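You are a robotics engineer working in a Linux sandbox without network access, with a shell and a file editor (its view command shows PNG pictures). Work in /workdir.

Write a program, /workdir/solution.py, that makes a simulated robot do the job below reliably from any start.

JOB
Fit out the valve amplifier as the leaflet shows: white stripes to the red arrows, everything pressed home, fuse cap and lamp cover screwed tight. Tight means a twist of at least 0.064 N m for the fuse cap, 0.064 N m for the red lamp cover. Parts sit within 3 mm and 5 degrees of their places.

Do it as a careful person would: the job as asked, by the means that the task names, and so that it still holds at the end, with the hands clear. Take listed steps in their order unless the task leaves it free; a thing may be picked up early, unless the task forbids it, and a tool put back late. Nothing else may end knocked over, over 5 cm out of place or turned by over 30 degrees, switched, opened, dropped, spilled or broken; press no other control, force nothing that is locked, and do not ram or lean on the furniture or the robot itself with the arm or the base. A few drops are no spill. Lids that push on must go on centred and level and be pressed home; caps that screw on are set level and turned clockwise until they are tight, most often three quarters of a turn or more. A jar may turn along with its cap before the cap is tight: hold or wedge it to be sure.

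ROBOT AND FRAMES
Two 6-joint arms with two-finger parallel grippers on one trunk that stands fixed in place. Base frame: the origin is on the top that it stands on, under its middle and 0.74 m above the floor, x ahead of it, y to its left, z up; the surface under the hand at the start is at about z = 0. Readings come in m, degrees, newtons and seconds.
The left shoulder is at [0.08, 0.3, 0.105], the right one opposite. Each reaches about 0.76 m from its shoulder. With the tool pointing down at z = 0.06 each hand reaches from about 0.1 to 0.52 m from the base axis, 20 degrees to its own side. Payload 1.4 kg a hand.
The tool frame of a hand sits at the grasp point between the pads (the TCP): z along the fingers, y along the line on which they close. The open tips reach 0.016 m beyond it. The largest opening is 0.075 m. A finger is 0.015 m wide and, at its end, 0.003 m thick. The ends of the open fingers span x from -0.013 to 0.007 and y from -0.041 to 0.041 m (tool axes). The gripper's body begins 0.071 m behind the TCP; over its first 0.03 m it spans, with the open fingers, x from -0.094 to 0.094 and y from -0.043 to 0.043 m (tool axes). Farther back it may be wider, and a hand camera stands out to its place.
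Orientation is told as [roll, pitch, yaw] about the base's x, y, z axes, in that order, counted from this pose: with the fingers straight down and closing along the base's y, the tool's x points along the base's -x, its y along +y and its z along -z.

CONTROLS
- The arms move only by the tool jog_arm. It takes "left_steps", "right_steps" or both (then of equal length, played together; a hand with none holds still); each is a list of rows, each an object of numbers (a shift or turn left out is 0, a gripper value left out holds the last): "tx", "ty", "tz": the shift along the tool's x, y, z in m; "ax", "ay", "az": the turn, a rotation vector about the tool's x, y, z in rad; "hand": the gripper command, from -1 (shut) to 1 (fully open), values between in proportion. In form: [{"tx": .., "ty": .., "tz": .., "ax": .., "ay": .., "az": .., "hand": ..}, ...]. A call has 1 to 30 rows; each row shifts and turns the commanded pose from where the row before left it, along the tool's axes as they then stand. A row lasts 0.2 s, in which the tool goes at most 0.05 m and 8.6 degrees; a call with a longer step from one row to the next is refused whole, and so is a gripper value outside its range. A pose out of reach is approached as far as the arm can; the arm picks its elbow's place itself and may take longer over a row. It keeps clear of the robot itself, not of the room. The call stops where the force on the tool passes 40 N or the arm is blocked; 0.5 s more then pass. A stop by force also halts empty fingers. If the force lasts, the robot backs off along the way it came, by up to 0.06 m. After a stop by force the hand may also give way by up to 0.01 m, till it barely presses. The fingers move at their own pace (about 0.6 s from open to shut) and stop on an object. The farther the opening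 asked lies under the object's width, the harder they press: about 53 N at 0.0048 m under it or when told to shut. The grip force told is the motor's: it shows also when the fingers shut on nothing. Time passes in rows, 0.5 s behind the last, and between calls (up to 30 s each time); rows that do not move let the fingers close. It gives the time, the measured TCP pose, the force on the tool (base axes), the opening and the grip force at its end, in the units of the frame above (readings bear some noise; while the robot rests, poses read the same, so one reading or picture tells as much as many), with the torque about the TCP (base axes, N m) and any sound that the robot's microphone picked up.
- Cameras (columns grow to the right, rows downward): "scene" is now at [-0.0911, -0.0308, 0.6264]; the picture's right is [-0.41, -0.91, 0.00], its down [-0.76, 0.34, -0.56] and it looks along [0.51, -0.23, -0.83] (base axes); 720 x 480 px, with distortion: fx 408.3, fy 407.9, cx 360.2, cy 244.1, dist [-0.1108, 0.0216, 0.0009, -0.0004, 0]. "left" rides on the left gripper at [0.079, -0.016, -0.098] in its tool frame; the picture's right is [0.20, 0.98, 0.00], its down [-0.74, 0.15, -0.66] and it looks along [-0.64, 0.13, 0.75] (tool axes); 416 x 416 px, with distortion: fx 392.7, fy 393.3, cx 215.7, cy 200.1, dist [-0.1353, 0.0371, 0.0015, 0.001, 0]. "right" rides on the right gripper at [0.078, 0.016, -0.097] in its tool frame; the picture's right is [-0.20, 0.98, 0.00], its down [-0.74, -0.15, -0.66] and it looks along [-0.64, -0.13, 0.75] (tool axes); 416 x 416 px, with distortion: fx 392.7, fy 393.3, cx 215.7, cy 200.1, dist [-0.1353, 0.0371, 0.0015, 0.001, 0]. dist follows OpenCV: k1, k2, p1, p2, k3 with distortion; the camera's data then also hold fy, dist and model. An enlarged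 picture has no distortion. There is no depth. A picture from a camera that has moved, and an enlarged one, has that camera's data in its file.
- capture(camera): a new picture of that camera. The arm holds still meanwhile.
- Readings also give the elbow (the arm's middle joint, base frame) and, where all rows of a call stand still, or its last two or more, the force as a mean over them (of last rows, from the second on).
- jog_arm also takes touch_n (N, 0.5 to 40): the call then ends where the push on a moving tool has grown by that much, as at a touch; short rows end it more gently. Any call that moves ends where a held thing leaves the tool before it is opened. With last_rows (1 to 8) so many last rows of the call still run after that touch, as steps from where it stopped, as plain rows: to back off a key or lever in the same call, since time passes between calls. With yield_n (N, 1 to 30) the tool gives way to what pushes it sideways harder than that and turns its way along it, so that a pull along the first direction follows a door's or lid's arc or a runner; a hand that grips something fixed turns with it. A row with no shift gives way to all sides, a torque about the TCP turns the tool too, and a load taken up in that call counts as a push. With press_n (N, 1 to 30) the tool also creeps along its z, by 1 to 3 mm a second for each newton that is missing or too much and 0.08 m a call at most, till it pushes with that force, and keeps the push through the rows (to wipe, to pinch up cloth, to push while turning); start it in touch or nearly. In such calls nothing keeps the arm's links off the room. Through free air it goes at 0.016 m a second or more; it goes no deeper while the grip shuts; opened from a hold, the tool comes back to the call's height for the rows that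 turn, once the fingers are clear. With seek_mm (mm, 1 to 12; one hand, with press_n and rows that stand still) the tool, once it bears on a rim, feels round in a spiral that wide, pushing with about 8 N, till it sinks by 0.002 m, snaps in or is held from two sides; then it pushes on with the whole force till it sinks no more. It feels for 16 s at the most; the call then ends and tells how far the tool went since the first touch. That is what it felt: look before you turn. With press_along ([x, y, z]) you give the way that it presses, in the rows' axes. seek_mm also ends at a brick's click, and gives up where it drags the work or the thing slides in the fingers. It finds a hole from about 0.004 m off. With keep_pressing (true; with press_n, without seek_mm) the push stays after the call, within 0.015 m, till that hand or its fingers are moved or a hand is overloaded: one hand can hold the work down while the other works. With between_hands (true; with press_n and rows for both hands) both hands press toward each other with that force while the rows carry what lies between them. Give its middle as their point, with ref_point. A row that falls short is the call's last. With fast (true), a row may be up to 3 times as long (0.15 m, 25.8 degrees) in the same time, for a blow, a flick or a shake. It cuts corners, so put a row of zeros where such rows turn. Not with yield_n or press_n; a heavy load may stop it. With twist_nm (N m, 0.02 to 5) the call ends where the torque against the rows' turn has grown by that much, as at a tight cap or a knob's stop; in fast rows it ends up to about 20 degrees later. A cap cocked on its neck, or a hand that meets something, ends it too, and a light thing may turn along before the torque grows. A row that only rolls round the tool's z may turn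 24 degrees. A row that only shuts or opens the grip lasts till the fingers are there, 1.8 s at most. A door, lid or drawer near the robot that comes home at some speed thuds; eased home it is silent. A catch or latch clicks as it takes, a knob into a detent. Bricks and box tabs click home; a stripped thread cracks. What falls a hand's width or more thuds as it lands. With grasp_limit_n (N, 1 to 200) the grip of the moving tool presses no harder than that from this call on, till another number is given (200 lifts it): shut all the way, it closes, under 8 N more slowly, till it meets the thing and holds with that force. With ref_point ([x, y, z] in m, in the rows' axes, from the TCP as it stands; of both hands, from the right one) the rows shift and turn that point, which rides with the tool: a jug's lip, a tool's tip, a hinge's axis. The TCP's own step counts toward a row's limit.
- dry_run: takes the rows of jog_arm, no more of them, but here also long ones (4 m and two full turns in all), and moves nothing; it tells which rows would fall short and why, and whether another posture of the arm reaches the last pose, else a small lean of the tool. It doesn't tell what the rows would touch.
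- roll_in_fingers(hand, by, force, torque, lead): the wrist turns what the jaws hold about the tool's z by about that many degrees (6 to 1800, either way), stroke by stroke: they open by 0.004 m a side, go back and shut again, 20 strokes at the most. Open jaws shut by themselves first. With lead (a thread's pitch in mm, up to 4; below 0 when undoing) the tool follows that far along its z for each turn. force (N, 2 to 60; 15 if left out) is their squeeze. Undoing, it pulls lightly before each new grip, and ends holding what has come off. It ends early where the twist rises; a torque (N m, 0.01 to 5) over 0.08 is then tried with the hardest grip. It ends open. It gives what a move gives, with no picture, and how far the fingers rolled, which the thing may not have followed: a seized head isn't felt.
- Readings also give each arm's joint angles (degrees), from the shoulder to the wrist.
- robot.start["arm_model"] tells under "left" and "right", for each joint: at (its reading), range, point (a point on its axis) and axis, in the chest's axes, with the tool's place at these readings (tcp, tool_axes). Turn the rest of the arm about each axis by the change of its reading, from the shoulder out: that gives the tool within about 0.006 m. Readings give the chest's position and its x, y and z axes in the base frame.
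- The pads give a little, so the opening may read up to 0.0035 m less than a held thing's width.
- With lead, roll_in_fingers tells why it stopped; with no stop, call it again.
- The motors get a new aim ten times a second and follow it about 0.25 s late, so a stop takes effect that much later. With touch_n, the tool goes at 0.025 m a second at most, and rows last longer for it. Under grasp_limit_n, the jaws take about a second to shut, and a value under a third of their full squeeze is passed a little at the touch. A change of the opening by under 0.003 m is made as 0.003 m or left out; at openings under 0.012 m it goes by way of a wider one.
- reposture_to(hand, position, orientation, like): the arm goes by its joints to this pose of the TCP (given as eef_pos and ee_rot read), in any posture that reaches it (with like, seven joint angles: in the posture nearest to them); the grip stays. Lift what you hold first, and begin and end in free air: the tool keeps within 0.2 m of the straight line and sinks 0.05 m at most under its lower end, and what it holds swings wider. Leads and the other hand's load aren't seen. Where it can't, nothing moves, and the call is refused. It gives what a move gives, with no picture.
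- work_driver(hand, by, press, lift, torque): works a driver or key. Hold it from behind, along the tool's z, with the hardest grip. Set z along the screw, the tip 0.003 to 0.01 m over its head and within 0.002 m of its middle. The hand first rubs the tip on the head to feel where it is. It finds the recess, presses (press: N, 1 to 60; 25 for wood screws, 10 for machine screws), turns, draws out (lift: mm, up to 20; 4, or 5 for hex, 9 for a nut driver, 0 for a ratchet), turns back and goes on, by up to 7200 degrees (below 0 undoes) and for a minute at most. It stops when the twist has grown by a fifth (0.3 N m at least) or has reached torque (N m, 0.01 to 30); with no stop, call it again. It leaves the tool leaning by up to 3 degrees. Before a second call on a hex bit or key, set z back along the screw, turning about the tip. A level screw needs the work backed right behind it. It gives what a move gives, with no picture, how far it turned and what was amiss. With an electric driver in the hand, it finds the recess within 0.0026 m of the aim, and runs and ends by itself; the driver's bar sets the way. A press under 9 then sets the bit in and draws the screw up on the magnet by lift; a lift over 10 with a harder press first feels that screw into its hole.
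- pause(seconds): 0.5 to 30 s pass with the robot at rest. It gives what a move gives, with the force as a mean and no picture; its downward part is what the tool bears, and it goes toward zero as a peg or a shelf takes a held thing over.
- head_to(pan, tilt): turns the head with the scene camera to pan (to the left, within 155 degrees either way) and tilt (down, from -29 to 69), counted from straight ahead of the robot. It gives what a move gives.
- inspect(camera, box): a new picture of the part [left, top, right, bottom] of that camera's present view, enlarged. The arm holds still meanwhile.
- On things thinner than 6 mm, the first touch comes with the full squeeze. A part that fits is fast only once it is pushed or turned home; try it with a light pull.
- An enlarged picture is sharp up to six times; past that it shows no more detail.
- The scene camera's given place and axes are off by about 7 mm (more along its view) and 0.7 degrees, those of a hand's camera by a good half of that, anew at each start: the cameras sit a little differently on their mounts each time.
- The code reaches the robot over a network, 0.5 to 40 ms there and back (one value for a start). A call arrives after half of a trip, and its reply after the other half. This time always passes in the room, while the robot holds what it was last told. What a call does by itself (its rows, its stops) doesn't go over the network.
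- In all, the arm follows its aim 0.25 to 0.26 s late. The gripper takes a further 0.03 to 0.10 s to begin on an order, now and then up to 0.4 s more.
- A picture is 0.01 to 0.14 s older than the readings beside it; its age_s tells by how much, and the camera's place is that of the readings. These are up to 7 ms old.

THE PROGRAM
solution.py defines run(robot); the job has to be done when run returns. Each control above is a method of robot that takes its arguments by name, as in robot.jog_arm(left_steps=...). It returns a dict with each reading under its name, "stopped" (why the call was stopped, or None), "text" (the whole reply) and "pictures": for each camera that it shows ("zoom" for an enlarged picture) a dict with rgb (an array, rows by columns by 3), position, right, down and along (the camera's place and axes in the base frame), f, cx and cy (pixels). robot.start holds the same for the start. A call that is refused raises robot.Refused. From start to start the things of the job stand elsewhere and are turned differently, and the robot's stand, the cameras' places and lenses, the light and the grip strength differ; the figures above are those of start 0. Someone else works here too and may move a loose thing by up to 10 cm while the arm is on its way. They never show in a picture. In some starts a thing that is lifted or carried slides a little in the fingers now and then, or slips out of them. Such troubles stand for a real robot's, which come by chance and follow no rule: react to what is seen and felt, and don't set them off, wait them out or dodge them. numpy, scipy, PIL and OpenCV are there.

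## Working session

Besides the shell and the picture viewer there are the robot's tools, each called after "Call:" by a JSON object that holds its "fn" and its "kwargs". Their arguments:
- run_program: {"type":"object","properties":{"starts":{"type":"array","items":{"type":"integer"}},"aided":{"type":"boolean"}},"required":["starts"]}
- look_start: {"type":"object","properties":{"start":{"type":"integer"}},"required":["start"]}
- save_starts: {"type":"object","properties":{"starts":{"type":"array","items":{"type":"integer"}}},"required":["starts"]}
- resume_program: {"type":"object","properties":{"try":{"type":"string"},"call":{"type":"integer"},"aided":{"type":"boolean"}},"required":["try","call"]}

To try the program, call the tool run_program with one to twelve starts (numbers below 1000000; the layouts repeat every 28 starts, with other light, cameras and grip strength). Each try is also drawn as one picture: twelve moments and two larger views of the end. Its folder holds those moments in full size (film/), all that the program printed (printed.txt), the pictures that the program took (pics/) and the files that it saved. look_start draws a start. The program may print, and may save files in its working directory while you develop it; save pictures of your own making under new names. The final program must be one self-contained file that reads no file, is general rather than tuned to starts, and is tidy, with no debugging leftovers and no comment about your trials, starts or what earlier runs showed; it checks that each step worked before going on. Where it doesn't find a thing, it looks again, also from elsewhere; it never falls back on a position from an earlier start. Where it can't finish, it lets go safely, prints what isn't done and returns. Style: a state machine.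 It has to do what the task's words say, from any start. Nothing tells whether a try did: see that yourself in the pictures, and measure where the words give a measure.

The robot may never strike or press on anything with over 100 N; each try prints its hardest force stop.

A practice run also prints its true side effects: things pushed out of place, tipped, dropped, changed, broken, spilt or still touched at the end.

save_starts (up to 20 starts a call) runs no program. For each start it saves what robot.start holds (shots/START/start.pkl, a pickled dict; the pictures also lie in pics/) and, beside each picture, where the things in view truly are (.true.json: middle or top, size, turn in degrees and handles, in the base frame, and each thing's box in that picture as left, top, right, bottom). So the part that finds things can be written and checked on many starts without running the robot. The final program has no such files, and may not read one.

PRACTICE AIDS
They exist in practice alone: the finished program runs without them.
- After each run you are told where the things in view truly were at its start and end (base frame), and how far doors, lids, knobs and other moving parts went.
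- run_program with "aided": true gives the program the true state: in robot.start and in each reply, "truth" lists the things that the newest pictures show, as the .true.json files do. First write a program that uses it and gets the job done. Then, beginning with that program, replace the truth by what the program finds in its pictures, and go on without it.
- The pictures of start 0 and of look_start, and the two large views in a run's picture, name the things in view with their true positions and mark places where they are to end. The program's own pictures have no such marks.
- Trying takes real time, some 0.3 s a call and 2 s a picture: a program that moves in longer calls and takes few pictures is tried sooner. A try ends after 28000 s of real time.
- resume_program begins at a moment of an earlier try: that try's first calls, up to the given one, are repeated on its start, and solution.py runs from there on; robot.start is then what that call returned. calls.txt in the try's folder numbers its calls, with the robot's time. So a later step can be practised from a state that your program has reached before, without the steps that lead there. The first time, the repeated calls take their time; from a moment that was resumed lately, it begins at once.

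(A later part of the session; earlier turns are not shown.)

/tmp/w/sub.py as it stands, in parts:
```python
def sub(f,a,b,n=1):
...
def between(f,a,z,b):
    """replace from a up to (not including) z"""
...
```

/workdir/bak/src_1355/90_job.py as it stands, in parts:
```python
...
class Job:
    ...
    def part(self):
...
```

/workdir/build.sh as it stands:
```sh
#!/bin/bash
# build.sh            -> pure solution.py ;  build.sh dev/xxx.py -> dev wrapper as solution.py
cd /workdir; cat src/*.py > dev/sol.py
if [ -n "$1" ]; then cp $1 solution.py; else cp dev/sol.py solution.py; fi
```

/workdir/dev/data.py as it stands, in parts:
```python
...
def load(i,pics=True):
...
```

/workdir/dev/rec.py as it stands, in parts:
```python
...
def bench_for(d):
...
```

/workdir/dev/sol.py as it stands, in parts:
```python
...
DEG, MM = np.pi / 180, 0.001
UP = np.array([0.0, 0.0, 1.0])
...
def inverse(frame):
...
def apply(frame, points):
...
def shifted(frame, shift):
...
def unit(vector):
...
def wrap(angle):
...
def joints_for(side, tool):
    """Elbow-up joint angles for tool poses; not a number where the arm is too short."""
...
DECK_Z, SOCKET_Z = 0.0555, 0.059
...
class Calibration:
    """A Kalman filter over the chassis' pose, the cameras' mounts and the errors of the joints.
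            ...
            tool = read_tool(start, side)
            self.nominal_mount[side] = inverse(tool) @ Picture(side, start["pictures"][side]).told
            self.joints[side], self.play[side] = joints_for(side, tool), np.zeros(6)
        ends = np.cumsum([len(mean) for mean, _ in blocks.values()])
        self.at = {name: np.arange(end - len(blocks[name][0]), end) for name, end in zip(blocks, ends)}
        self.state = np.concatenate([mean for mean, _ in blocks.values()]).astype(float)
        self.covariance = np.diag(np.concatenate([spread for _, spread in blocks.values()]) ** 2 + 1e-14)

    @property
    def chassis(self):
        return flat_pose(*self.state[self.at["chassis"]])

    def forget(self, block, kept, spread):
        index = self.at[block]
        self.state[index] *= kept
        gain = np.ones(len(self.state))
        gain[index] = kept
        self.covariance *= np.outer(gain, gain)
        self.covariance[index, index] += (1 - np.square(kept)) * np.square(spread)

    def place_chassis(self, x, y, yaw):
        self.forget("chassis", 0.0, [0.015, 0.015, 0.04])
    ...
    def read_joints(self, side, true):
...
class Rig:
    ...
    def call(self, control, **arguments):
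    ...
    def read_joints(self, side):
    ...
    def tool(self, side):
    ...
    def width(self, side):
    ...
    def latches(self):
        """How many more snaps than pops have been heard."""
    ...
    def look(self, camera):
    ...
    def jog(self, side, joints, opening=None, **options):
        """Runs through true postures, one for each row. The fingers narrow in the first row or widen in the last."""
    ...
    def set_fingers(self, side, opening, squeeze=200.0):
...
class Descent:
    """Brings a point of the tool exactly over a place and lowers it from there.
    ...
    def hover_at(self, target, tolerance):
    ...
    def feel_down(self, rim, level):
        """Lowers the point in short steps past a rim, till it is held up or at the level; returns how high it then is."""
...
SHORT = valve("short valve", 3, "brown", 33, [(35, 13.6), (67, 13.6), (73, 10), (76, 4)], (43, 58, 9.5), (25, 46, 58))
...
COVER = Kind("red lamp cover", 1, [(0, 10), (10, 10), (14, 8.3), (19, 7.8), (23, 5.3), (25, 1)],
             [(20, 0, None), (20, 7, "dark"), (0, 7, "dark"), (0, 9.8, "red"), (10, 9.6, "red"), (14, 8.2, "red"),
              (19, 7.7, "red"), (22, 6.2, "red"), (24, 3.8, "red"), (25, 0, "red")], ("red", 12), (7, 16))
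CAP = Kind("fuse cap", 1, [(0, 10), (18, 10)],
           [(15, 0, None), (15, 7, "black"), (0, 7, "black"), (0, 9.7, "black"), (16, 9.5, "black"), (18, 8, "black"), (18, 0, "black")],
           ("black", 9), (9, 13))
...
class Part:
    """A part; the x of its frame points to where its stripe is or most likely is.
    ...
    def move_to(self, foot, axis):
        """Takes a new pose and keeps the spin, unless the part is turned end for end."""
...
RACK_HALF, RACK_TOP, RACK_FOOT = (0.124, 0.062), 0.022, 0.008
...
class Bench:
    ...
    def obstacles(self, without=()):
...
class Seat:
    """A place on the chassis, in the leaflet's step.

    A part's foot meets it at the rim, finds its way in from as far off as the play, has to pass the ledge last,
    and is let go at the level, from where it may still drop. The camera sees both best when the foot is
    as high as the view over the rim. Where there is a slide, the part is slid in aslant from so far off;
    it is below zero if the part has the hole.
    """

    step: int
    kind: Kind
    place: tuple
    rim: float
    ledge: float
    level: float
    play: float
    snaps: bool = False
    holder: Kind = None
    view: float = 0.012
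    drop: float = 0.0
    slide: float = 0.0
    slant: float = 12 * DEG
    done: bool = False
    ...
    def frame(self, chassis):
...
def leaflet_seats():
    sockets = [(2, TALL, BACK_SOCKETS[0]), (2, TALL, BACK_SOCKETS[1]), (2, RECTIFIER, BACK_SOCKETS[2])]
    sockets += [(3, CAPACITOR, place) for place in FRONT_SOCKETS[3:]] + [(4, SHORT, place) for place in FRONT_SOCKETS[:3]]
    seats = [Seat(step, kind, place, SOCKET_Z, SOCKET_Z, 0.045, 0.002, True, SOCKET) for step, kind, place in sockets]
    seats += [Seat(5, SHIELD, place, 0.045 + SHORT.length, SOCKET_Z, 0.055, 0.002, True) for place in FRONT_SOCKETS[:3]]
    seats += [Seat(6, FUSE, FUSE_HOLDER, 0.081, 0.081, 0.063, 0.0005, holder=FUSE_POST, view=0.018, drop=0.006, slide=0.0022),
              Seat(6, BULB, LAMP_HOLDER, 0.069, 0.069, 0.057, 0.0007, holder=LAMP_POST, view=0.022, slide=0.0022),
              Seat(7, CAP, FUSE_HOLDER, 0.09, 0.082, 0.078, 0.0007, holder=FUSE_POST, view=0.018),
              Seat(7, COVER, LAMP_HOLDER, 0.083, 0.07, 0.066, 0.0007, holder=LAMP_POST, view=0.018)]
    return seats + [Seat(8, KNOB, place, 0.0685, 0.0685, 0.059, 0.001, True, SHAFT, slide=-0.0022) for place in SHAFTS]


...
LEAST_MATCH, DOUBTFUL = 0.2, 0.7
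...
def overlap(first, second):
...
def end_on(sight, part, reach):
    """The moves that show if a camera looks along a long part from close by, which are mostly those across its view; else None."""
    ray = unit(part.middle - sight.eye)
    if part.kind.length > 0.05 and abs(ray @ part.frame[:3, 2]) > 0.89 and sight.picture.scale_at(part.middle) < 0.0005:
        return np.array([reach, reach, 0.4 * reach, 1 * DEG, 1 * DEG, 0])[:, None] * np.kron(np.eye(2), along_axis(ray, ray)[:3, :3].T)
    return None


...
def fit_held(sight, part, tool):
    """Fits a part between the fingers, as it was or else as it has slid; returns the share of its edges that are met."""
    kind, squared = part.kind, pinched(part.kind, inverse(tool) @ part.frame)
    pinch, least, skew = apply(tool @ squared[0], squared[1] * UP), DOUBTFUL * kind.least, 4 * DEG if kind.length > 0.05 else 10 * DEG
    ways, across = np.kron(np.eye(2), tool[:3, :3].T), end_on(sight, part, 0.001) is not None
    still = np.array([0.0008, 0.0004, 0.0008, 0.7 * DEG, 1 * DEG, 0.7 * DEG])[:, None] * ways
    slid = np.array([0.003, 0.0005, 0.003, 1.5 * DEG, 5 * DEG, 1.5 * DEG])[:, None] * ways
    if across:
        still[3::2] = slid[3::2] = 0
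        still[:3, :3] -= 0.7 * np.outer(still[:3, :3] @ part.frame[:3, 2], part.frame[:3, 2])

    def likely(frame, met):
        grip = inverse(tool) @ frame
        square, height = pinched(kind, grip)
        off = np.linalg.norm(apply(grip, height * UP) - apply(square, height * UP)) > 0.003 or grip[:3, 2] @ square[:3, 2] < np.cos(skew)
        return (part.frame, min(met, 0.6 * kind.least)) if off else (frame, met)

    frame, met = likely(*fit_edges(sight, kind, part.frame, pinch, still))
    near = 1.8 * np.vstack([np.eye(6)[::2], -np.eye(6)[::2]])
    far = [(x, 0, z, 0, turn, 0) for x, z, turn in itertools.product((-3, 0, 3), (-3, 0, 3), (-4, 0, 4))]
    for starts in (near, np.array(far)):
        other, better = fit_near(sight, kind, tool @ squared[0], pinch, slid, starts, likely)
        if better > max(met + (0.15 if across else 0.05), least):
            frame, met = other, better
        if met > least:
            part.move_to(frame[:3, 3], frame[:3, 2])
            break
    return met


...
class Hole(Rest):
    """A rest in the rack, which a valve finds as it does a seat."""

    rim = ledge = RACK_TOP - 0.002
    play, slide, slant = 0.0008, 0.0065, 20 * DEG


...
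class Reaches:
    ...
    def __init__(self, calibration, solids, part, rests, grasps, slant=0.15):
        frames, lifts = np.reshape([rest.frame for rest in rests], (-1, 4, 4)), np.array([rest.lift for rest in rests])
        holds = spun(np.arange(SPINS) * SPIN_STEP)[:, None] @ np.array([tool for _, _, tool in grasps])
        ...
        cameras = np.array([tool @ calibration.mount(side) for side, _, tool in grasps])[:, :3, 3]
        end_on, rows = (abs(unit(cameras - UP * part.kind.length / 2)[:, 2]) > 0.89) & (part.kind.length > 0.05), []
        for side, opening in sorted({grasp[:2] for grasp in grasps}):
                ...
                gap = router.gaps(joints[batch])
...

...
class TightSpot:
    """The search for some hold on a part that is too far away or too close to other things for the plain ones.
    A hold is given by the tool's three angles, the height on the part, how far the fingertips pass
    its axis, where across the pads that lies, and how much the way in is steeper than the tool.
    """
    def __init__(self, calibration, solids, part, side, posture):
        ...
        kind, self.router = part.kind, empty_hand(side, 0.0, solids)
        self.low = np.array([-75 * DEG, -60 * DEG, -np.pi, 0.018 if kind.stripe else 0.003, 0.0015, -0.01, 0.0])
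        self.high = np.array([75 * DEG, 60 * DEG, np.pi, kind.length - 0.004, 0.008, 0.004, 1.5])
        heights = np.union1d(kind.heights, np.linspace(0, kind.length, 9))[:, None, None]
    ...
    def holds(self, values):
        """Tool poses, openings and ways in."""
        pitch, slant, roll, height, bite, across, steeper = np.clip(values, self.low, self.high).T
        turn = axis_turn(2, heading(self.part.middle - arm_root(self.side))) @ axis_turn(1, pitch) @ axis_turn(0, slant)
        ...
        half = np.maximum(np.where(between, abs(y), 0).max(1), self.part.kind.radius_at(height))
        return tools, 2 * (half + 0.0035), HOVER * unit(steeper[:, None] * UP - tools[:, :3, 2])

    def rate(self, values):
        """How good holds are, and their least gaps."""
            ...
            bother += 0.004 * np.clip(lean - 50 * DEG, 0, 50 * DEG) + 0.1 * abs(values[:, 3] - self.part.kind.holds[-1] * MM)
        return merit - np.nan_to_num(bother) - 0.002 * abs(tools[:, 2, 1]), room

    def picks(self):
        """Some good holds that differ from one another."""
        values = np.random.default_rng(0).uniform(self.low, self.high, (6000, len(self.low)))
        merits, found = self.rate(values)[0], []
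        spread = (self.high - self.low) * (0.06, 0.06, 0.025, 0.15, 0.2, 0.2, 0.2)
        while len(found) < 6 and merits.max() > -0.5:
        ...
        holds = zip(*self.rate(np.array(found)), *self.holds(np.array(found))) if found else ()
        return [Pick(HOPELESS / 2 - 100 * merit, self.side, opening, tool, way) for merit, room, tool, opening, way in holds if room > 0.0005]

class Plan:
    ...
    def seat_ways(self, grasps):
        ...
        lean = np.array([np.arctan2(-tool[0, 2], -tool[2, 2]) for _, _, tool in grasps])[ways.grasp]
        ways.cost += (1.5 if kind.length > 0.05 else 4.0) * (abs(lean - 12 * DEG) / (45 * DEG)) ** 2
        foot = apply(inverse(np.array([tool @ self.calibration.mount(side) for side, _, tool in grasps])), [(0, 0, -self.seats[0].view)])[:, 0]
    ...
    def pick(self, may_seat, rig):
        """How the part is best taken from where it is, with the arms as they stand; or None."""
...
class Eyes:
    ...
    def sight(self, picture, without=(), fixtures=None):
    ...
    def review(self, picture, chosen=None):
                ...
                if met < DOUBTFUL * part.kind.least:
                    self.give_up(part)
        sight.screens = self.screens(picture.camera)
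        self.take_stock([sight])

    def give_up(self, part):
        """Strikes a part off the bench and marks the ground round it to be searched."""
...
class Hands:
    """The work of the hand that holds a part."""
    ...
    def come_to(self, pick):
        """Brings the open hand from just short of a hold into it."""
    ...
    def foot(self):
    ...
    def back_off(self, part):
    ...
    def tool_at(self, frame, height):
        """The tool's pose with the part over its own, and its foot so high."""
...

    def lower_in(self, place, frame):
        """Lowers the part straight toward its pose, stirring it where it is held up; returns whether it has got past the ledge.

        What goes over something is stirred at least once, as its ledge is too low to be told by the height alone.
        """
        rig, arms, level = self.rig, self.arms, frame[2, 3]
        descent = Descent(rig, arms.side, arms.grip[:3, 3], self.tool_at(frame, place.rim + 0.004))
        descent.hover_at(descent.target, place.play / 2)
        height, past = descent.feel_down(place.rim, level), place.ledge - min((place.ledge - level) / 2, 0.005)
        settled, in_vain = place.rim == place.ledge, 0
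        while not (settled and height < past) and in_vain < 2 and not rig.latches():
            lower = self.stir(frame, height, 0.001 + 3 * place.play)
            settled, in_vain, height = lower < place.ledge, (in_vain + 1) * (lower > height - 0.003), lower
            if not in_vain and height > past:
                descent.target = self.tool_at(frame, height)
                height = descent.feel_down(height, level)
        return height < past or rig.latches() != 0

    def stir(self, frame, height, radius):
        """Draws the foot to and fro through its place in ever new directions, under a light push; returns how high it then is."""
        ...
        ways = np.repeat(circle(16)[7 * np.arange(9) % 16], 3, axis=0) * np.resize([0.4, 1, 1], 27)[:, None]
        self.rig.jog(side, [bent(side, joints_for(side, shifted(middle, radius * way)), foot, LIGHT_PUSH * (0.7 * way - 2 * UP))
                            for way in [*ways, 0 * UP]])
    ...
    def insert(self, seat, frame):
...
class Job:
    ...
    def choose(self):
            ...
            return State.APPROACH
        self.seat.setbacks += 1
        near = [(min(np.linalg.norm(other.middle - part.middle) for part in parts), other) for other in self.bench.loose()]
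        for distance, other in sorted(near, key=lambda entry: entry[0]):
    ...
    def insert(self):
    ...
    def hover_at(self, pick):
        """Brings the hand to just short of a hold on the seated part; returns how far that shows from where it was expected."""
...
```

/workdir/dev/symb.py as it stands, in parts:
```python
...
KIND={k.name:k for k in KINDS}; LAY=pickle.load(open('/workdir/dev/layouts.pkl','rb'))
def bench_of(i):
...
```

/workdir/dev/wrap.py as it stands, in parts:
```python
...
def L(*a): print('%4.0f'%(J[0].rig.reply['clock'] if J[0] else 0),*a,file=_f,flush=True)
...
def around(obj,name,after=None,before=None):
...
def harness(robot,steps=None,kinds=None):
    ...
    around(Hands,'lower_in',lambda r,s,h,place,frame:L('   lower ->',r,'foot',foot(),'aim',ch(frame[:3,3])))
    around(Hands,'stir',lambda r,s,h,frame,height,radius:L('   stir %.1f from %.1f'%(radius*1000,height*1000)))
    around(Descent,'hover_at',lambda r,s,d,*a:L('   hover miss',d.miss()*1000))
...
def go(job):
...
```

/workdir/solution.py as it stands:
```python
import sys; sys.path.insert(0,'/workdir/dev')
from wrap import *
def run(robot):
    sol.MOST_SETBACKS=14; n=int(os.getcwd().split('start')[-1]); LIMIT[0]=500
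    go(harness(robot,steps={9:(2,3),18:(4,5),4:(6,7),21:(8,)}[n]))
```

View /tmp/a.png

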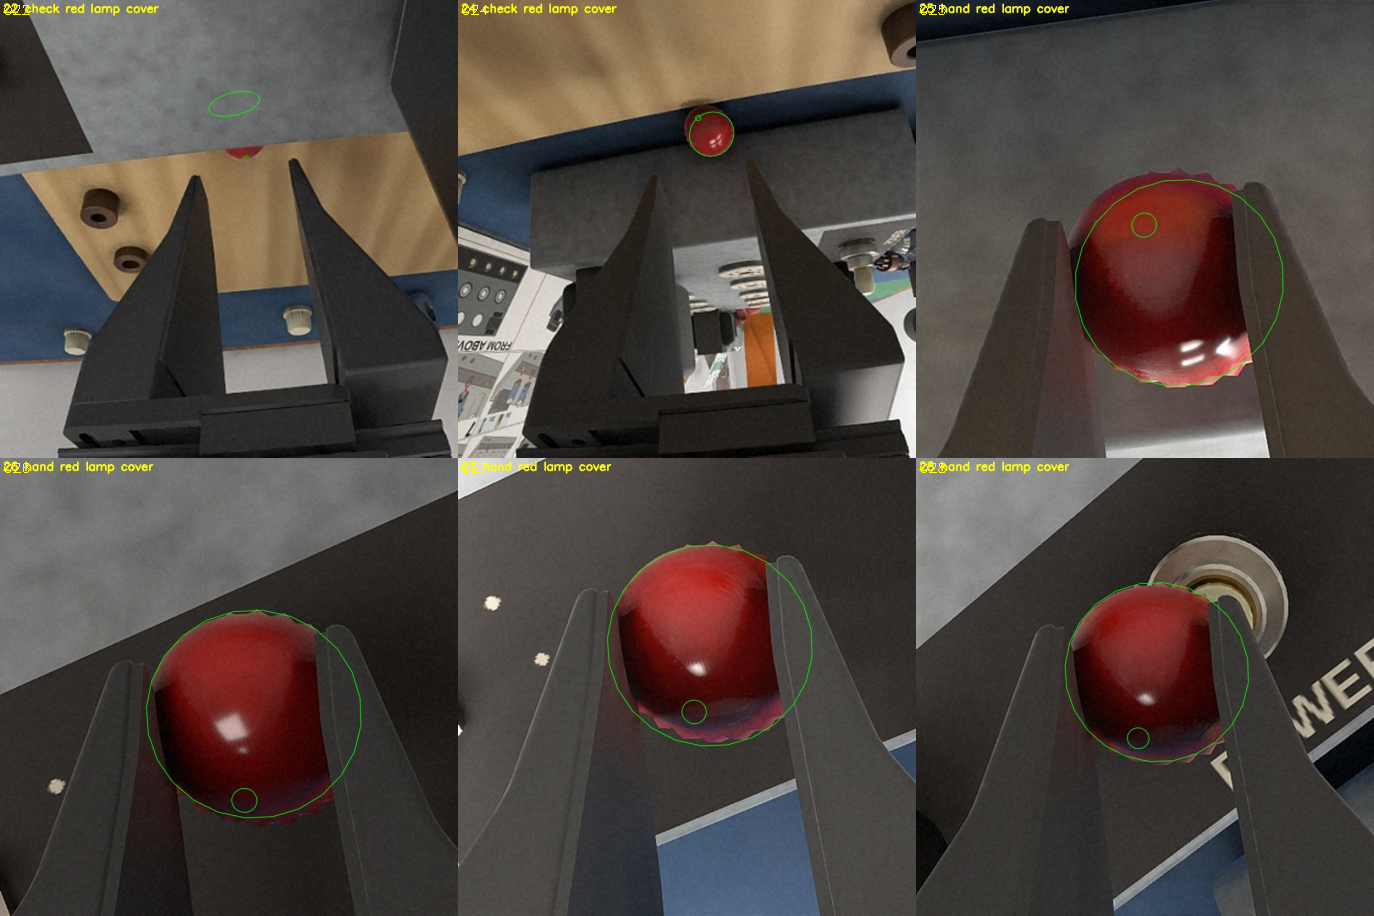

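```bash
cd /workdir; cat /tmp/w/sub.py; cat > /tmp/w/t1.py <<'E'
import sys; sys.path.insert(0,'/workdir/dev')
from rec import *
np.set_printoptions(precision=1,suppress=True,linewidth=200)
C=Calibration(pickle.load(open('/workdir/shots/9/start.pkl','rb')))
for n in ('053','054','060'):
    d=pickle.load(open('/workdir/runs/026_start9/m/%s.pkl'%n,'rb')); B=bench_for(d); p=Part(KIND[d['kind']],d['frame']); B.parts.append(p)
    ch=lambda x:apply(inverse(B.chassis),x)*1000
    print(n,ch(p.middle),p.frame[:3,2]*100,'rack',apply(inverse(B.rack),p.middle)*1000,'truth',apply(inverse(B.rack),d['truth'][0])*1000)
    for rested in (0,1):
        if rested: p.move_to(*B.rested(p))
        for side in SIDES:
            ts=TightSpot(C,B.obstacles([p]),p,side,PARK); t=time.time(); P=ts.picks()
            v=np.random.default_rng(1).uniform(ts.low,ts.high,(30000,7)); room=np.concatenate([ts.rate(x)[1] for x in np.split(v,5)]); k=np.argmax(room)
            print('  ',side,[round(x.cost,1) for x in P],'best random room %.1f'%(room.max()*1000),v[k,:3]/DEG,v[k,3:6]*1000)
E
python /tmp/w/t1.py; python - <<'E'
import sys; sys.path.insert(0,'/workdir/dev')
from symb import *
for i in range(28):
    B,C=bench_of(i); print(i,[(p.kind.name[:4],(apply(inverse(B.chassis),p.middle)*1000).round().astype(int).tolist(),round(p.frame[2,2])) for p in B.parts if p.kind in (CAP,COVER)])
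E
```

```text
def sub(f,a,b,n=1):
    f='/workdir/src/'+f.replace('.py','')+'.py' if '/' not in f else f
    s=open(f).read(); assert s.count(a)>=1,(f,a); assert n==0 or s.count(a)==1,('many',f,a); open(f,'w').write(s.replace(a,b))
def between(f,a,z,b):
    """replace from a up to (not including) z"""
    f='/workdir/src/'+f.replace('.py','')+'.py' if '/' not in f else f
    s=open(f).read(); assert s.count(a)==1,(f,a,s.count(a)); i=s.index(a); j=s.index(z,i+1) if z else len(s); open(f,'w').write(s[:i]+b+s[j:])
053 [155.5 254.5  19.5] [12.2 99.2  2. ] rack [140.5 -34.7  19.5] truth [146.4 -37.2  17. ]
   left [np.float64(9.7), np.float64(10.1)] best random room 2.0 [-19.  -45.9 -29.8] [24.7  3.6  0.9]
   right [] best random room -1.7 [-40.8  41.1  20.4] [39.5  2.6  2.5]
   left [np.float64(9.8)] best random room 0.1 [-23.4 -51.2 -23.2] [30.6  4.2  3.3]
   right [] best random room -4.2 [-40.8  41.1  20.4] [39.5  2.6  2.5]
054 [158.7 255.6  11.8] [12.6 99.2  2.6] rack [143.7 -33.6  11.8] truth [146.4 -37.2  17. ]
   left [] best random room -3.1 [ -5.9  -5.  109.9] [76.6  2.3 -4.2]
   right [] best random room -5.0 [-39.9  38.2  16.7] [61.1  3.5 -0.7]
   left [np.float64(9.9)] best random room -0.5 [-21.6 -37.6 -32.6] [51.7  3.1  3.7]
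   right [] best random room -2.3 [-33.6  25.   38.9] [77.   4.2  3.3]
060 [160.5 253.7  16. ] [12.6 99.2 -0.2] rack [145.4 -35.6  16. ] truth [146.4 -37.2  17. ]
   left [np.float64(9.9)] best random room 0.3 [-11.2 -43.5 141.2] [66.8  3.4 -8.3]
   right [] best random room -2.6 [-33.6  25.   38.9] [77.   4.2  3.3]
   left [np.float64(9.8)] best random room 1.4 [-11.2 -43.5 141.2] [66.8  3.4 -8.3]
   right [] best random room -1.5 [-33.6  25.   38.9] [77.   4.2  3.3]
0 [('fuse', [268, -379, 9], 1), ('red ', [-211, -120, 9], 0)]
1 [('fuse', [265, -356, 9], 1), ('red ', [-16, -265, 16], 0)]
2 [('fuse', [-195, -299, 9], 1), ('red ', [-59, -289, 16], 0)]
3 [('fuse', [-130, -446, 9], 1), ('red ', [-188, -208, 9], 0)]
4 [('red ', [1, -220, 13], 0)]
5 [('red ', [-7, -264, 17], 0), ('fuse', [-156, -224, 9], 1)]
6 [('fuse', [143, -251, 17], 1), ('red ', [-2, -216, 8], 0)]
7 [('red ', [95, -253, 17], 0), ('fuse', [148, -177, 9], 1)]
8 [('fuse', [-215, -203, 9], 1), ('red ', [-55, -405, 9], 0)]
9 [('fuse', [-149, -89, 9], 1), ('red ', [-120, -15, 9], 0)]
10 [('fuse', [210, -265, 9], 1), ('red ', [-163, -122, 9], 0)]
11 [('fuse', [10, -411, 9], 1), ('red ', [-91, -319, 17], 0)]
12 [('fuse', [-14, -267, 17], 1), ('red ', [-150, -150, 9], 0)]
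13 [('fuse', [-164, -285, 9], 1), ('red ', [-71, -409, 9], 0)]
14 [('fuse', [-158, -170, 9], 1), ('red ', [117, -319, 16], 0)]
15 [('fuse', [-100, -305, 17], 1), ('red ', [-239, -300, 9], 0)]
16 [('fuse', [-85, -296, 17], 1), ('red ', [150, -152, 9], 0)]
17 [('fuse', [35, -321, 17], 1), ('red ', [144, -113, 9], 0)]
18 [('fuse', [176, -252, 9], 1), ('red ', [-20, -376, 8], 0)]
19 [('fuse', [188, -393, 9], 1), ('red ', [-144, -90, 9], 0)]
20 [('red ', [-157, -115, 9], 0)]
21 [('fuse', [66, -298, 17], 1), ('red ', [14, -354, 17], 0)]
22 [('fuse', [214, -330, 9], 1), ('red ', [276, -290, 9], 0)]
23 [('fuse', [41, -313, 17], 1), ('red ', [307, -264, 9], 0)]
24 [('fuse', [224, -395, 9], 1), ('red ', [53, -453, 9], 0)]
25 [('fuse', [138, -334, 17], 1), ('red ', [153, -180, 9], 0)]
26 [('fuse', [-179, -109, 9], 1), ('red ', [138, -55, 9], 0)]
27 [('fuse', [-282, -184, 9], 1), ('red ', [53, -308, 17], 0)]
```

```bash
cd /tmp/w; cat > e1.py <<'E'
from sub import *
# end-on holds of any part
sub('65_edges','''    ways, across = np.kron(np.eye(2), tool[:3, :3].T), end_on(sight, part, 0.001) is not None''','''    ways, across = np.kron(np.eye(2), tool[:3, :3].T), abs(unit(part.middle - sight.eye) @ part.frame[:3, 2]) > END_ON''')
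sub('65_edges','abs(ray @ part.frame[:3, 2]) > 0.89 and','abs(ray @ part.frame[:3, 2]) > END_ON and')
sub('70_plan','''end_on, rows = (abs(unit(cameras - UP * part.kind.length / 2)[:, 2]) > 0.89) & (part.kind.length > 0.05), []''','''end_on, rows = abs(unit(cameras - UP * part.kind.length / 2)[:, 2]) > END_ON, []''')
sub('70_plan','''ways.cost += (1.5 if kind.length > 0.05 else 4.0) * (abs(lean - 12 * DEG) / (45 * DEG)) ** 2''','''ways.cost += 4 * (abs(lean - 12 * DEG) / (45 * DEG)) ** 2''')
# tight spots
sub('70_plan','''    its axis, where across the pads that lies, and how much the way in is steeper than the tool.''','''    its axis, where across the pads that lies, how much the way in is steeper than the tool, and how
    much nearer one finger comes to the part than the other.''')
sub('70_plan','0.003, 0.0015, -0.01, 0.0])','0.003, 0.0015, -0.01, 0.0, -kind.radius / 4])')
sub('70_plan','0.004, 0.008, 0.004, 1.5])','0.004, 0.008, 0.004, 1.5, kind.radius / 4])')
sub('70_plan','height, bite, across, steeper = np.clip','height, bite, across, steeper, aside = np.clip')
sub('70_plan','        return tools, 2 * (half + 0.0035), HOVER','        return shifted(tools, aside[:, None] * tools[:, :3, 1]), 2 * (half + 0.0035), HOVER')
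sub('70_plan','''        return merit - np.nan_to_num(bother) - 0.002 * abs(tools[:, 2, 1]), room''','''        return merit - np.nan_to_num(bother) - 0.002 * abs(tools[:, 2, 1]) - 0.6 * abs(values[:, 7]), room''')
sub('70_plan','''        """Some good holds that differ from one another."""
        values = np.random.default_rng(0).uniform(self.low, self.high, (6000, len(self.low)))''','''        """Some good holds that differ from one another; after setbacks, a light brush against other things is put up with."""
        values = np.random.default_rng(self.part.setbacks).uniform(self.low, self.high, (6000, len(self.low)))
        least = 0.0005 - 0.001 * min(self.part.setbacks, 3)''')
sub('70_plan','(0.06, 0.06, 0.025, 0.15, 0.2, 0.2, 0.2)','(0.06, 0.06, 0.025, 0.15, 0.2, 0.2, 0.2, 0.2)')
sub('70_plan','way in holds if room > 0.0005]','way in holds if room > least]')
sub('90_job','''        self.seat.setbacks += 1
        near =''','''        for thing in (self.seat, *parts):
            thing.setbacks += 1
        near =''')
sub('80_eyes','''                    self.give_up(part)
        sight.screens''','''                    self.give_up(part)
        if chosen in self.bench.parts:
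            self.bench.parts = [part for part in self.bench.parts if part is chosen or part.handled or not overlap(chosen, part)]
        sight.screens''')
E
python e1.py; cd /workdir; grep -n "DOUBTFUL =\|DOUBTFUL,\|def overlap" -A6 src/6*.py | head -60
```

```text
src/60_vision.py:26:LEAST_MATCH, DOUBTFUL = 0.2, 0.7
src/60_vision.py-27-
src/60_vision.py-28-
src/60_vision.py-29-def colour_place(rgb):
src/60_vision.py-30-    """Coordinates in which shading moves a colour little."""
src/60_vision.py-31-    log = np.log(np.asarray(rgb, np.float32) + 8)
src/60_vision.py-32-    return np.stack([log[..., 0] - log[..., 1], log[..., 2] - log[..., 1], 0.25 * log.mean(-1)], -1) / 0.06
--
src/60_vision.py:259:def overlap(first, second):
src/60_vision.py-260-    cores = first.point(np.array([0.2, 0.5, 0.8]) * first.kind.length)
src/60_vision.py-261-    return gaps(second.solids(), cores, 0.5 * first.kind.radius, floor=False) < 0
src/60_vision.py-262-
src/60_vision.py-263-
src/60_vision.py-264-def find_parts(sights, bench, kinds):
src/60_vision.py-265-    """Parts of these kinds that show and do not overlap, best first."""
```

```bash
cd /tmp/w; cat > e2.py <<'E'
from sub import *
sub('60_vision','LEAST_MATCH, DOUBTFUL = 0.2, 0.7','LEAST_MATCH, DOUBTFUL = 0.2, 0.7\nEND_ON = np.cos(27 * DEG)')
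between('85_hands','    def lower_in(self','    def stir(self','''    def lower_in(self, place, frame):
        """Lowers the part past each ledge from a hover just over it, stirring it where it is held up; returns whether it is down.

        What goes over something is always stirred on the last ledge, as that is too low to be told by the height alone.
        """
        rig, arms = self.rig, self.arms
        for ledge, floor in zip(place.ledges, [*np.add(place.ledges[1:], 0.004), frame[2, 3]]):
            descent = Descent(rig, arms.side, arms.grip[:3, 3], self.tool_at(frame, ledge + 0.004))
            descent.hover_at(descent.target, place.play / 2)
            height, past = descent.feel_down(ledge, floor), max(ledge - 0.005, floor + 0.002)
            for anyway in (ledge == place.ledges[-1] < place.rim, False):
                if (anyway or height > past) and not rig.latches():
                    height = self.stir(frame, height, 0.001 + 3 * place.play)
            if height > past or rig.latches():
                return rig.latches() != 0
        return True

''')
sub('85_hands','LIGHT_PUSH * (0.7 * way - 2 * UP)','LIGHT_PUSH * (0.5 * way - 1.5 * UP)')
sub('70_plan','''    rim = ledge = RACK_TOP - 0.002
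    play, slide, slant = 0.0008''','''    rim = RACK_TOP - 0.002
    ledges, play, slide, slant = (rim,), 0.0008''')
sub('50_parts','''A part's foot meets it at the rim, finds its way in from as far off as the play, has to pass the ledge last,
    and is let go at the level, from where it may still drop. The camera sees both best when the foot is
    as high as the view over the rim.''','''A part's foot has to pass the ledges, of which the first is the rim, finds its way in from as far off as the play,
    and is let go at the level, from where it may still drop. The camera sees both best when the foot is
    as high as the view over the rim.''')
sub('50_parts','''    rim: float
    ledge: float
''','''    ledges: tuple
''')
sub('50_parts','''    @property
    def lift(self):''','''    @property
    def rim(self):
        return self.ledges[0]

    @property
    def lift(self):''')
sub('50_parts','place, SOCKET_Z, SOCKET_Z, 0.045, 0.002,','place, (SOCKET_Z,), 0.045, 0.0013,')
sub('50_parts','place, 0.045 + SHORT.length, SOCKET_Z, 0.055, 0.002,','place, (0.045 + SHORT.length, 0.078, SOCKET_Z), 0.055, 0.0013,')
sub('50_parts','0.081, 0.081, 0.063','(0.081,), 0.063')
sub('50_parts','0.069, 0.069, 0.057','(0.069,), 0.057')
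sub('50_parts','0.09, 0.082, 0.078','(0.09, 0.082), 0.078')
sub('50_parts','0.083, 0.07, 0.066','(0.083, 0.07), 0.066')
sub('50_parts','0.0685, 0.0685, 0.059','(0.0685,), 0.059')
sub('/workdir/dev/wrap.py',"""    around(Hands,'stir',lambda r,s,h,frame,height,radius:L('   stir %.1f from %.1f'%(radius*1000,height*1000)))""","""    around(Hands,'stir',None,lambda h,frame,height,radius:L('   stir %.1f from'%(radius*1000),foot(),'F',FO(job.arms.side)))""")
E
python e2.py; cd /workdir; grep -n "\.ledge\b" src/*.py; cat > dev/w_scr.py <<'E'
import sys; sys.path.insert(0,'/workdir/dev')
from wrap import *
def screw(self,part,pick,arc):
    rig,side=self.rig,pick.side; n=int(os.getcwd().split('start')[-1])
    ahead,back=joints_for(side,shifted(arc,-0.003*UP)),joints_for(side,arc); self.come_to(pick)
    def state():
        rig.look(side); t=[t for t in TR[0] if t['name']==part.kind.name]
        return (t[0]['yaw'],t[0]['centre'][2]*1000) if t else (np.nan,np.nan)
    lag=lambda:(joints_for(side,rig.commanded[side])-rig.read_joints(side))[5]/DEG
    L('arc',len(arc)*8,'toolz',pick.tool[:3,2]*100,'grip z %.1f'%(pick.tool[2,3]*1000)); y0=state()[0]; tight=0; total=0
    for k in range(22):
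        sq=[20,20,30,30,40,40,56,56][min(tight,7)] if n in(15,16) else [40,40,40,56,56,56,56,56][min(tight,7)]
        rig.set_fingers(side,0.0,sq); o='sq %d g %.0f w %.1f shut %.2f |'%(sq,rig.reply[side+'_grasp_force'],rig.width(side)*1000,rig.reply[side+'_ft_torque'][2]); got=0
        for rows in np.array_split(np.arange(len(arc))[::-2][::-1],1+len(arc)//12):
            rig.jog(side,ahead[rows],fast=True); t=rig.reply[side+'_ft_torque'][2]; lg=lag(); F=np.array(rig.reply[side+'_contact_force']); y,z=state()
            d=(y0-y+60)%360-60; y0=y; got+=d; total+=d
            o+=' to %d: turned %.0f tq %.2f lag %.2f F %s |'%(rows[-1]*8,d,t,lg,F)
        rig.call('pause',seconds=1.0); o+=' rest %.2f'%rig.reply[side+'_ft_torque'][2]
        rig.set_fingers(side,pick.opening); y,z=state(); o+=' open %.2f lag %.2f back %.0f z %.1f total %.0f'%(rig.reply[side+'_ft_torque'][2],lag(),(y-y0+180)%360-180,z,total); y0=y
        L(o); tight+=got<.4*len(arc)*8 or tight>0
        if tight>7: break
        rig.jog(side,np.concatenate([back[rows[-1]::-3],back[[0,0]]]),fast=True)
    self.back_off(part)
def run(robot):
    sol.MOST_SETBACKS=8; n=int(os.getcwd().split('start')[-1]); LIMIT[0]=420; Hands.screw_tight=screw
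    go(harness(robot,steps=(7,),kinds={15:[CAP],12:[CAP],16:[COVER],27:[COVER]}[n]))
E
./build.sh dev/w_scr.py; cd dev; python -c "import sol"; python /tmp/w/t1.py 2>&1 | head -0; sed -i 's/(30000,7)/(30000,8)/' /tmp/w/t1.py; python /tmp/w/t1.py
```

```text
053 [155.5 254.5  19.5] [12.2 99.2  2. ] rack [140.5 -34.7  19.5] truth [146.4 -37.2  17. ]
   left [np.float64(10.0), np.float64(9.9)] best random room 3.1 [-30.5 -49.4 -23. ] [34.1  5.   1.8]
   right [np.float64(10.0)] best random room -0.3 [-43.2  44.2  19.3] [70.9  3.6  3.1]
   left [] best random room 1.3 [-30.5 -49.4 -23. ] [34.1  5.   1.8]
   right [] best random room -3.4 [-43.2  44.2  19.3] [70.9  3.6  3.1]
054 [158.7 255.6  11.8] [12.6 99.2  2.6] rack [143.7 -33.6  11.8] truth [146.4 -37.2  17. ]
   left [] best random room -1.2 [ -7.  -16.5 -78.6] [70.5  3.  -5.9]
   right [] best random room -3.8 [-39.3  33.3  43.1] [76.1  7.1  3.5]
   left [np.float64(10.0), np.float64(10.0), np.float64(10.1)] best random room 1.9 [-32.8 -50.8 -23.5] [19.   2.4  2.9]
   right [] best random room -3.0 [-43.2  44.2  19.3] [70.9  3.6  3.1]
060 [160.5 253.7  16. ] [12.6 99.2 -0.2] rack [145.4 -35.6  16. ] truth [146.4 -37.2  17. ]
   left [np.float64(9.8), np.float64(9.8), np.float64(9.9), np.float64(9.8)] best random room 2.0 [ -8.5 -24.7 108.9] [68.5  2.3 -3.2]
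   right [] best random room -1.3 [-39.3  33.3  43.1] [76.1  7.1  3.5]
   left [np.float64(9.8), np.float64(9.8), np.float64(9.9), np.float64(9.9), np.float64(10.0)] best random room 2.4 [ -8.5 -24.7 108.9] [68.5  2.3 -3.2]
   right [] best random room -1.3 [-39.3  33.3  43.1] [76.1  7.1  3.5]
```

Call:
{"fn": "run_program", "kwargs": {"starts": [15,12,16,27], "aided": true}}

```text
start 15: the program ran to its end; ended at 248 s after 227 calls; force stops 0; side effects: none; picture: runs/027_start15/film.png
truly, at the start (base frame, m): pilot bulb middle [0.345, -0.416, 0.021], turned -47.0 degrees; tall valve middle [0.179, 0.013, 0.015], turned 119.0 degrees; tall valve middle [0.184, -0.086, 0.015], turned 125.0 degrees; rectifier valve middle [0.389, 0.16, 0.063], turned -91.0 degrees; blue capacitor middle [0.595, 0.2, 0.017], turned 28.0 degrees; blue capacitor middle [0.451, 0.159, 0.049], turned -91.0 degrees; short valve middle [0.175, -0.246, 0.014], turned -138.0 degrees; short valve middle [0.086, 0.077, 0.014], turned 174.0 degrees; short valve middle [0.555, 0.083, 0.014], turned 122.0 degrees; valve shield middle [0.561, -0.506, 0.018], turned 82.0 degrees; valve shield middle [0.124, -0.591, 0.018], turned 130.0 degrees; valve shield middle [0.313, -0.534, 0.025], turned 30.0 degrees; fuse cap middle [0.241, -0.483, 0.017], turned -2.0 degrees; red lamp cover middle [0.102, -0.478, 0.009], turned -21.0 degrees; cream knob middle [0.255, -0.633, 0.009], turned -132.0 degrees; cream knob middle [0.421, -0.418, 0.017], turned 115.0 degrees
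truly, at the end (base frame, m): white fuse middle [0.268, -0.438, 0.024], turned -90.0 degrees; pilot bulb middle [0.345, -0.416, 0.021], turned -47.0 degrees; tall valve middle [0.179, 0.013, 0.015], turned 119.0 degrees; tall valve middle [0.184, -0.086, 0.015], turned 125.0 degrees; rectifier valve middle [0.389, 0.16, 0.063], turned -91.0 degrees; blue capacitor middle [0.595, 0.2, 0.017], turned 28.0 degrees; blue capacitor middle [0.451, 0.159, 0.049], turned -91.0 degrees; short valve middle [0.175, -0.246, 0.014], turned -138.0 degrees; short valve middle [0.086, 0.077, 0.014], turned 174.0 degrees; short valve middle [0.555, 0.083, 0.014], turned 122.0 degrees; fuse cap middle [0.277, -0.264, 0.084], turned 29.0 degrees; cream knob middle [0.421, -0.418, 0.017], turned 115.0 degrees; cream knob middle [0.18, -0.381, 0.009], turned 30.0 degrees

start 12: the program ran to its end; ended at 254 s after 228 calls; force stops 0; side effects: none; picture: runs/027_start12/film.png
truly, at the start (base frame, m): white fuse middle [0.268, -0.338, 0.024], turned -90.0 degrees; pilot bulb middle [0.112, -0.088, 0.013], turned -76.0 degrees; tall valve middle [0.272, 0.299, 0.015], turned 99.0 degrees; tall valve middle [0.471, 0.009, 0.015], turned 176.0 degrees; rectifier valve middle [0.159, 0.008, 0.017], turned 20.0 degrees; blue capacitor middle [0.41, 0.298, 0.017], turned 93.0 degrees; blue capacitor middle [0.453, 0.241, 0.049], turned -90.0 degrees; short valve middle [0.532, 0.254, 0.014], turned -50.0 degrees; short valve middle [0.154, 0.243, 0.014], turned -133.0 degrees; short valve middle [0.329, 0.179, 0.046], turned -90.0 degrees; valve shield middle [0.586, -0.387, 0.018], turned -172.0 degrees; valve shield middle [0.227, -0.547, 0.018],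 turned 97.0 degrees; valve shield middle [0.468, -0.509, 0.018], turned -105.0 degrees; fuse cap middle [0.326, -0.345, 0.017], turned -152.0 degrees; red lamp cover middle [0.191, -0.228, 0.009], turned -95.0 degrees; cream knob middle [0.124, -0.167, 0.009], turned -97.0 degrees
truly, at the end (base frame, m): tall valve middle [0.272, 0.299, 0.015], turned 99.0 degrees; tall valve middle [0.471, 0.009, 0.015], turned 176.0 degrees; rectifier valve middle [0.159, 0.008, 0.017], turned 20.0 degrees; blue capacitor middle [0.41, 0.298, 0.017], turned 93.0 degrees; blue capacitor middle [0.453, 0.241, 0.049], turned -90.0 degrees; short valve middle [0.532, 0.254, 0.014], turned -50.0 degrees; short valve middle [0.154, 0.243, 0.014], turned -133.0 degrees; short valve middle [0.329, 0.179, 0.046], turned -90.0 degrees; fuse cap middle [0.277, -0.164, 0.084], turned -152.0 degrees

start 16: the program ran to its end; ended at 439 s after 352 calls; force stops 0; side effects: none; picture: runs/027_start16/film.png
truly, at the start (base frame, m): tall valve middle [0.258, 0.095, 0.015], turned -77.0 degrees; tall valve middle [0.166, 0.029, 0.015], turned 4.0 degrees; rectifier valve middle [0.589, 0.057, 0.017], turned 72.0 degrees; blue capacitor middle [0.21, -0.213, 0.017], turned 8.0 degrees; blue capacitor middle [0.549, -0.038, 0.017], turned -89.0 degrees; short valve middle [0.475, -0.206, 0.014], turned 174.0 degrees; short valve middle [0.138, 0.084, 0.038], turned 103.0 degrees; short valve middle [0.11, -0.158, 0.014], turned 35.0 degrees; valve shield middle [0.415, -0.509, 0.025], turned 157.0 degrees; valve shield middle [0.429, -0.755, 0.018], turned 91.0 degrees; valve shield middle [0.216, -0.708, 0.018], turned 0.0 degrees; fuse cap middle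 [0.255, -0.574, 0.017], turned 43.0 degrees; cream knob middle [0.218, -0.356, 0.009], turned 65.0 degrees; cream knob middle [0.146, -0.652, 0.009], turned 63.0 degrees; cream knob middle [0.562, -0.555, 0.009], turned -174.0 degrees; cream knob middle [0.16, -0.535, 0.009], turned 123.0 degrees
truly, at the end (base frame, m): pilot bulb middle [0.465, -0.475, 0.013], turned 70.0 degrees; tall valve middle [0.258, 0.095, 0.015], turned -77.0 degrees; tall valve middle [0.166, 0.029, 0.015], turned 4.0 degrees; rectifier valve middle [0.589, 0.057, 0.017], turned 72.0 degrees; blue capacitor middle [0.21, -0.213, 0.017], turned 8.0 degrees; blue capacitor middle [0.549, -0.038, 0.017], turned -89.0 degrees; short valve middle [0.475, -0.206, 0.014], turned 174.0 degrees; short valve middle [0.138, 0.084, 0.038], turned 103.0 degrees; short valve middle [0.11, -0.158, 0.014], turned 35.0 degrees; valve shield middle [0.414, -0.509, 0.025], turned 157.0 degrees; red lamp cover middle [0.277, -0.426, 0.076], turned -156.0 degrees; cream knob middle [0.218, -0.356, 0.009], turned 65.0 degrees; cream knob middle [0.562, -0.555, 0.009], turned -174.0 degrees
approach: no red lamp cover shows where it was expected
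approach: no hold on the red lamp cover stays good
screw: the right arm has stopped: stopped in row 5 (right hand): the held thing left the tool; the commanded pose is now the measured one
screw: the right arm has stopped: stopped in row 5 (right hand): the held thing left the tool; the commanded pose is now the measured one
screw: the right arm has stopped: stopped in row 5 (right hand): the held thing left the tool; the commanded pose is now the measured one
Not done: step 7, a red lamp cover.

start 27: the program ran to its end; ended at 411 s after 370 calls; force stops 0; side effects: none; picture: runs/027_start27/film.png
truly, at the start (base frame, m): white fuse middle [0.268, -0.538, 0.024], turned -90.0 degrees; pilot bulb middle [0.245, -0.555, 0.021], turned -54.0 degrees; tall valve middle [0.163, -0.217, 0.015], turned 115.0 degrees; tall valve middle [0.391, -0.021, 0.058], turned -90.0 degrees; rectifier valve middle [0.169, -0.028, 0.017], turned -37.0 degrees; blue capacitor middle [0.541, 0.039, 0.017], turned -89.0 degrees; blue capacitor middle [0.479, 0.091, 0.017], turned -96.0 degrees; short valve middle [0.663, 0.012, 0.014], turned 65.0 degrees; short valve middle [0.204, 0.142, 0.014], turned 170.0 degrees; short valve middle [0.475, -0.089, 0.014], turned 135.0 degrees; valve shield middle [0.335, -0.509, 0.026], turned 43.0 degrees; valve shield middle [0.325, -0.717, 0.018], turned -32.0 degrees; valve shield middle [0.555, -0.607, 0.018], turned -101.0 degrees; fuse cap middle [0.059, -0.462, 0.009], turned 142.0 degrees; red lamp cover middle [0.394, -0.586, 0.017], turned -109.0 degrees; cream knob middle [0.194, -0.628, 0.009], turned -123.0 degrees
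truly, at the end (base frame, m): tall valve middle [0.163, -0.217, 0.015], turned 115.0 degrees; tall valve middle [0.391, -0.021, 0.058], turned -90.0 degrees; rectifier valve middle [0.169, -0.028, 0.017], turned -37.0 degrees; blue capacitor middle [0.541, 0.039, 0.017], turned -89.0 degrees; blue capacitor middle [0.479, 0.091, 0.017], turned -96.0 degrees; short valve middle [0.663, 0.012, 0.014], turned 65.0 degrees; short valve middle [0.204, 0.142, 0.014], turned 170.0 degrees; short valve middle [0.475, -0.089, 0.014], turned 135.0 degrees; valve shield middle [0.337, -0.508, 0.026], turned 28.0 degrees; red lamp cover middle [0.277, -0.426, 0.076], turned -66.0 degrees; cream knob middle [0.477, -0.345, 0.009], turned 51.0 degrees
set_down: the red lamp cover sits too differently in the fingers
screw: the right arm has stopped: stopped in row 5 (right hand): the held thing left the tool; the commanded pose is now the measured one
screw: the right arm has stopped: stopped in row 5 (right hand): the held thing left the tool; the commanded pose is now the measured one
screw: the right arm has stopped: stopped in row 3 (right hand): the held thing left the tool; the commanded pose is now the measured one
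screw: the right arm has stopped: stopped in row 3 (right hand): the held thing left the tool; the commanded pose is now the measured one
screw: the right arm has stopped: stopped in row 5 (right hand): the held thing left the tool; the commanded pose is now the measured one
screw: the right arm has stopped: stopped in row 4 (right hand): the held thing left the tool; the commanded pose is now the measured one
screw: the right arm has stopped: stopped in row 5 (right hand): the held thing left the tool; the commanded pose is now the measured one
Not done: step 7, a red lamp cover.
```

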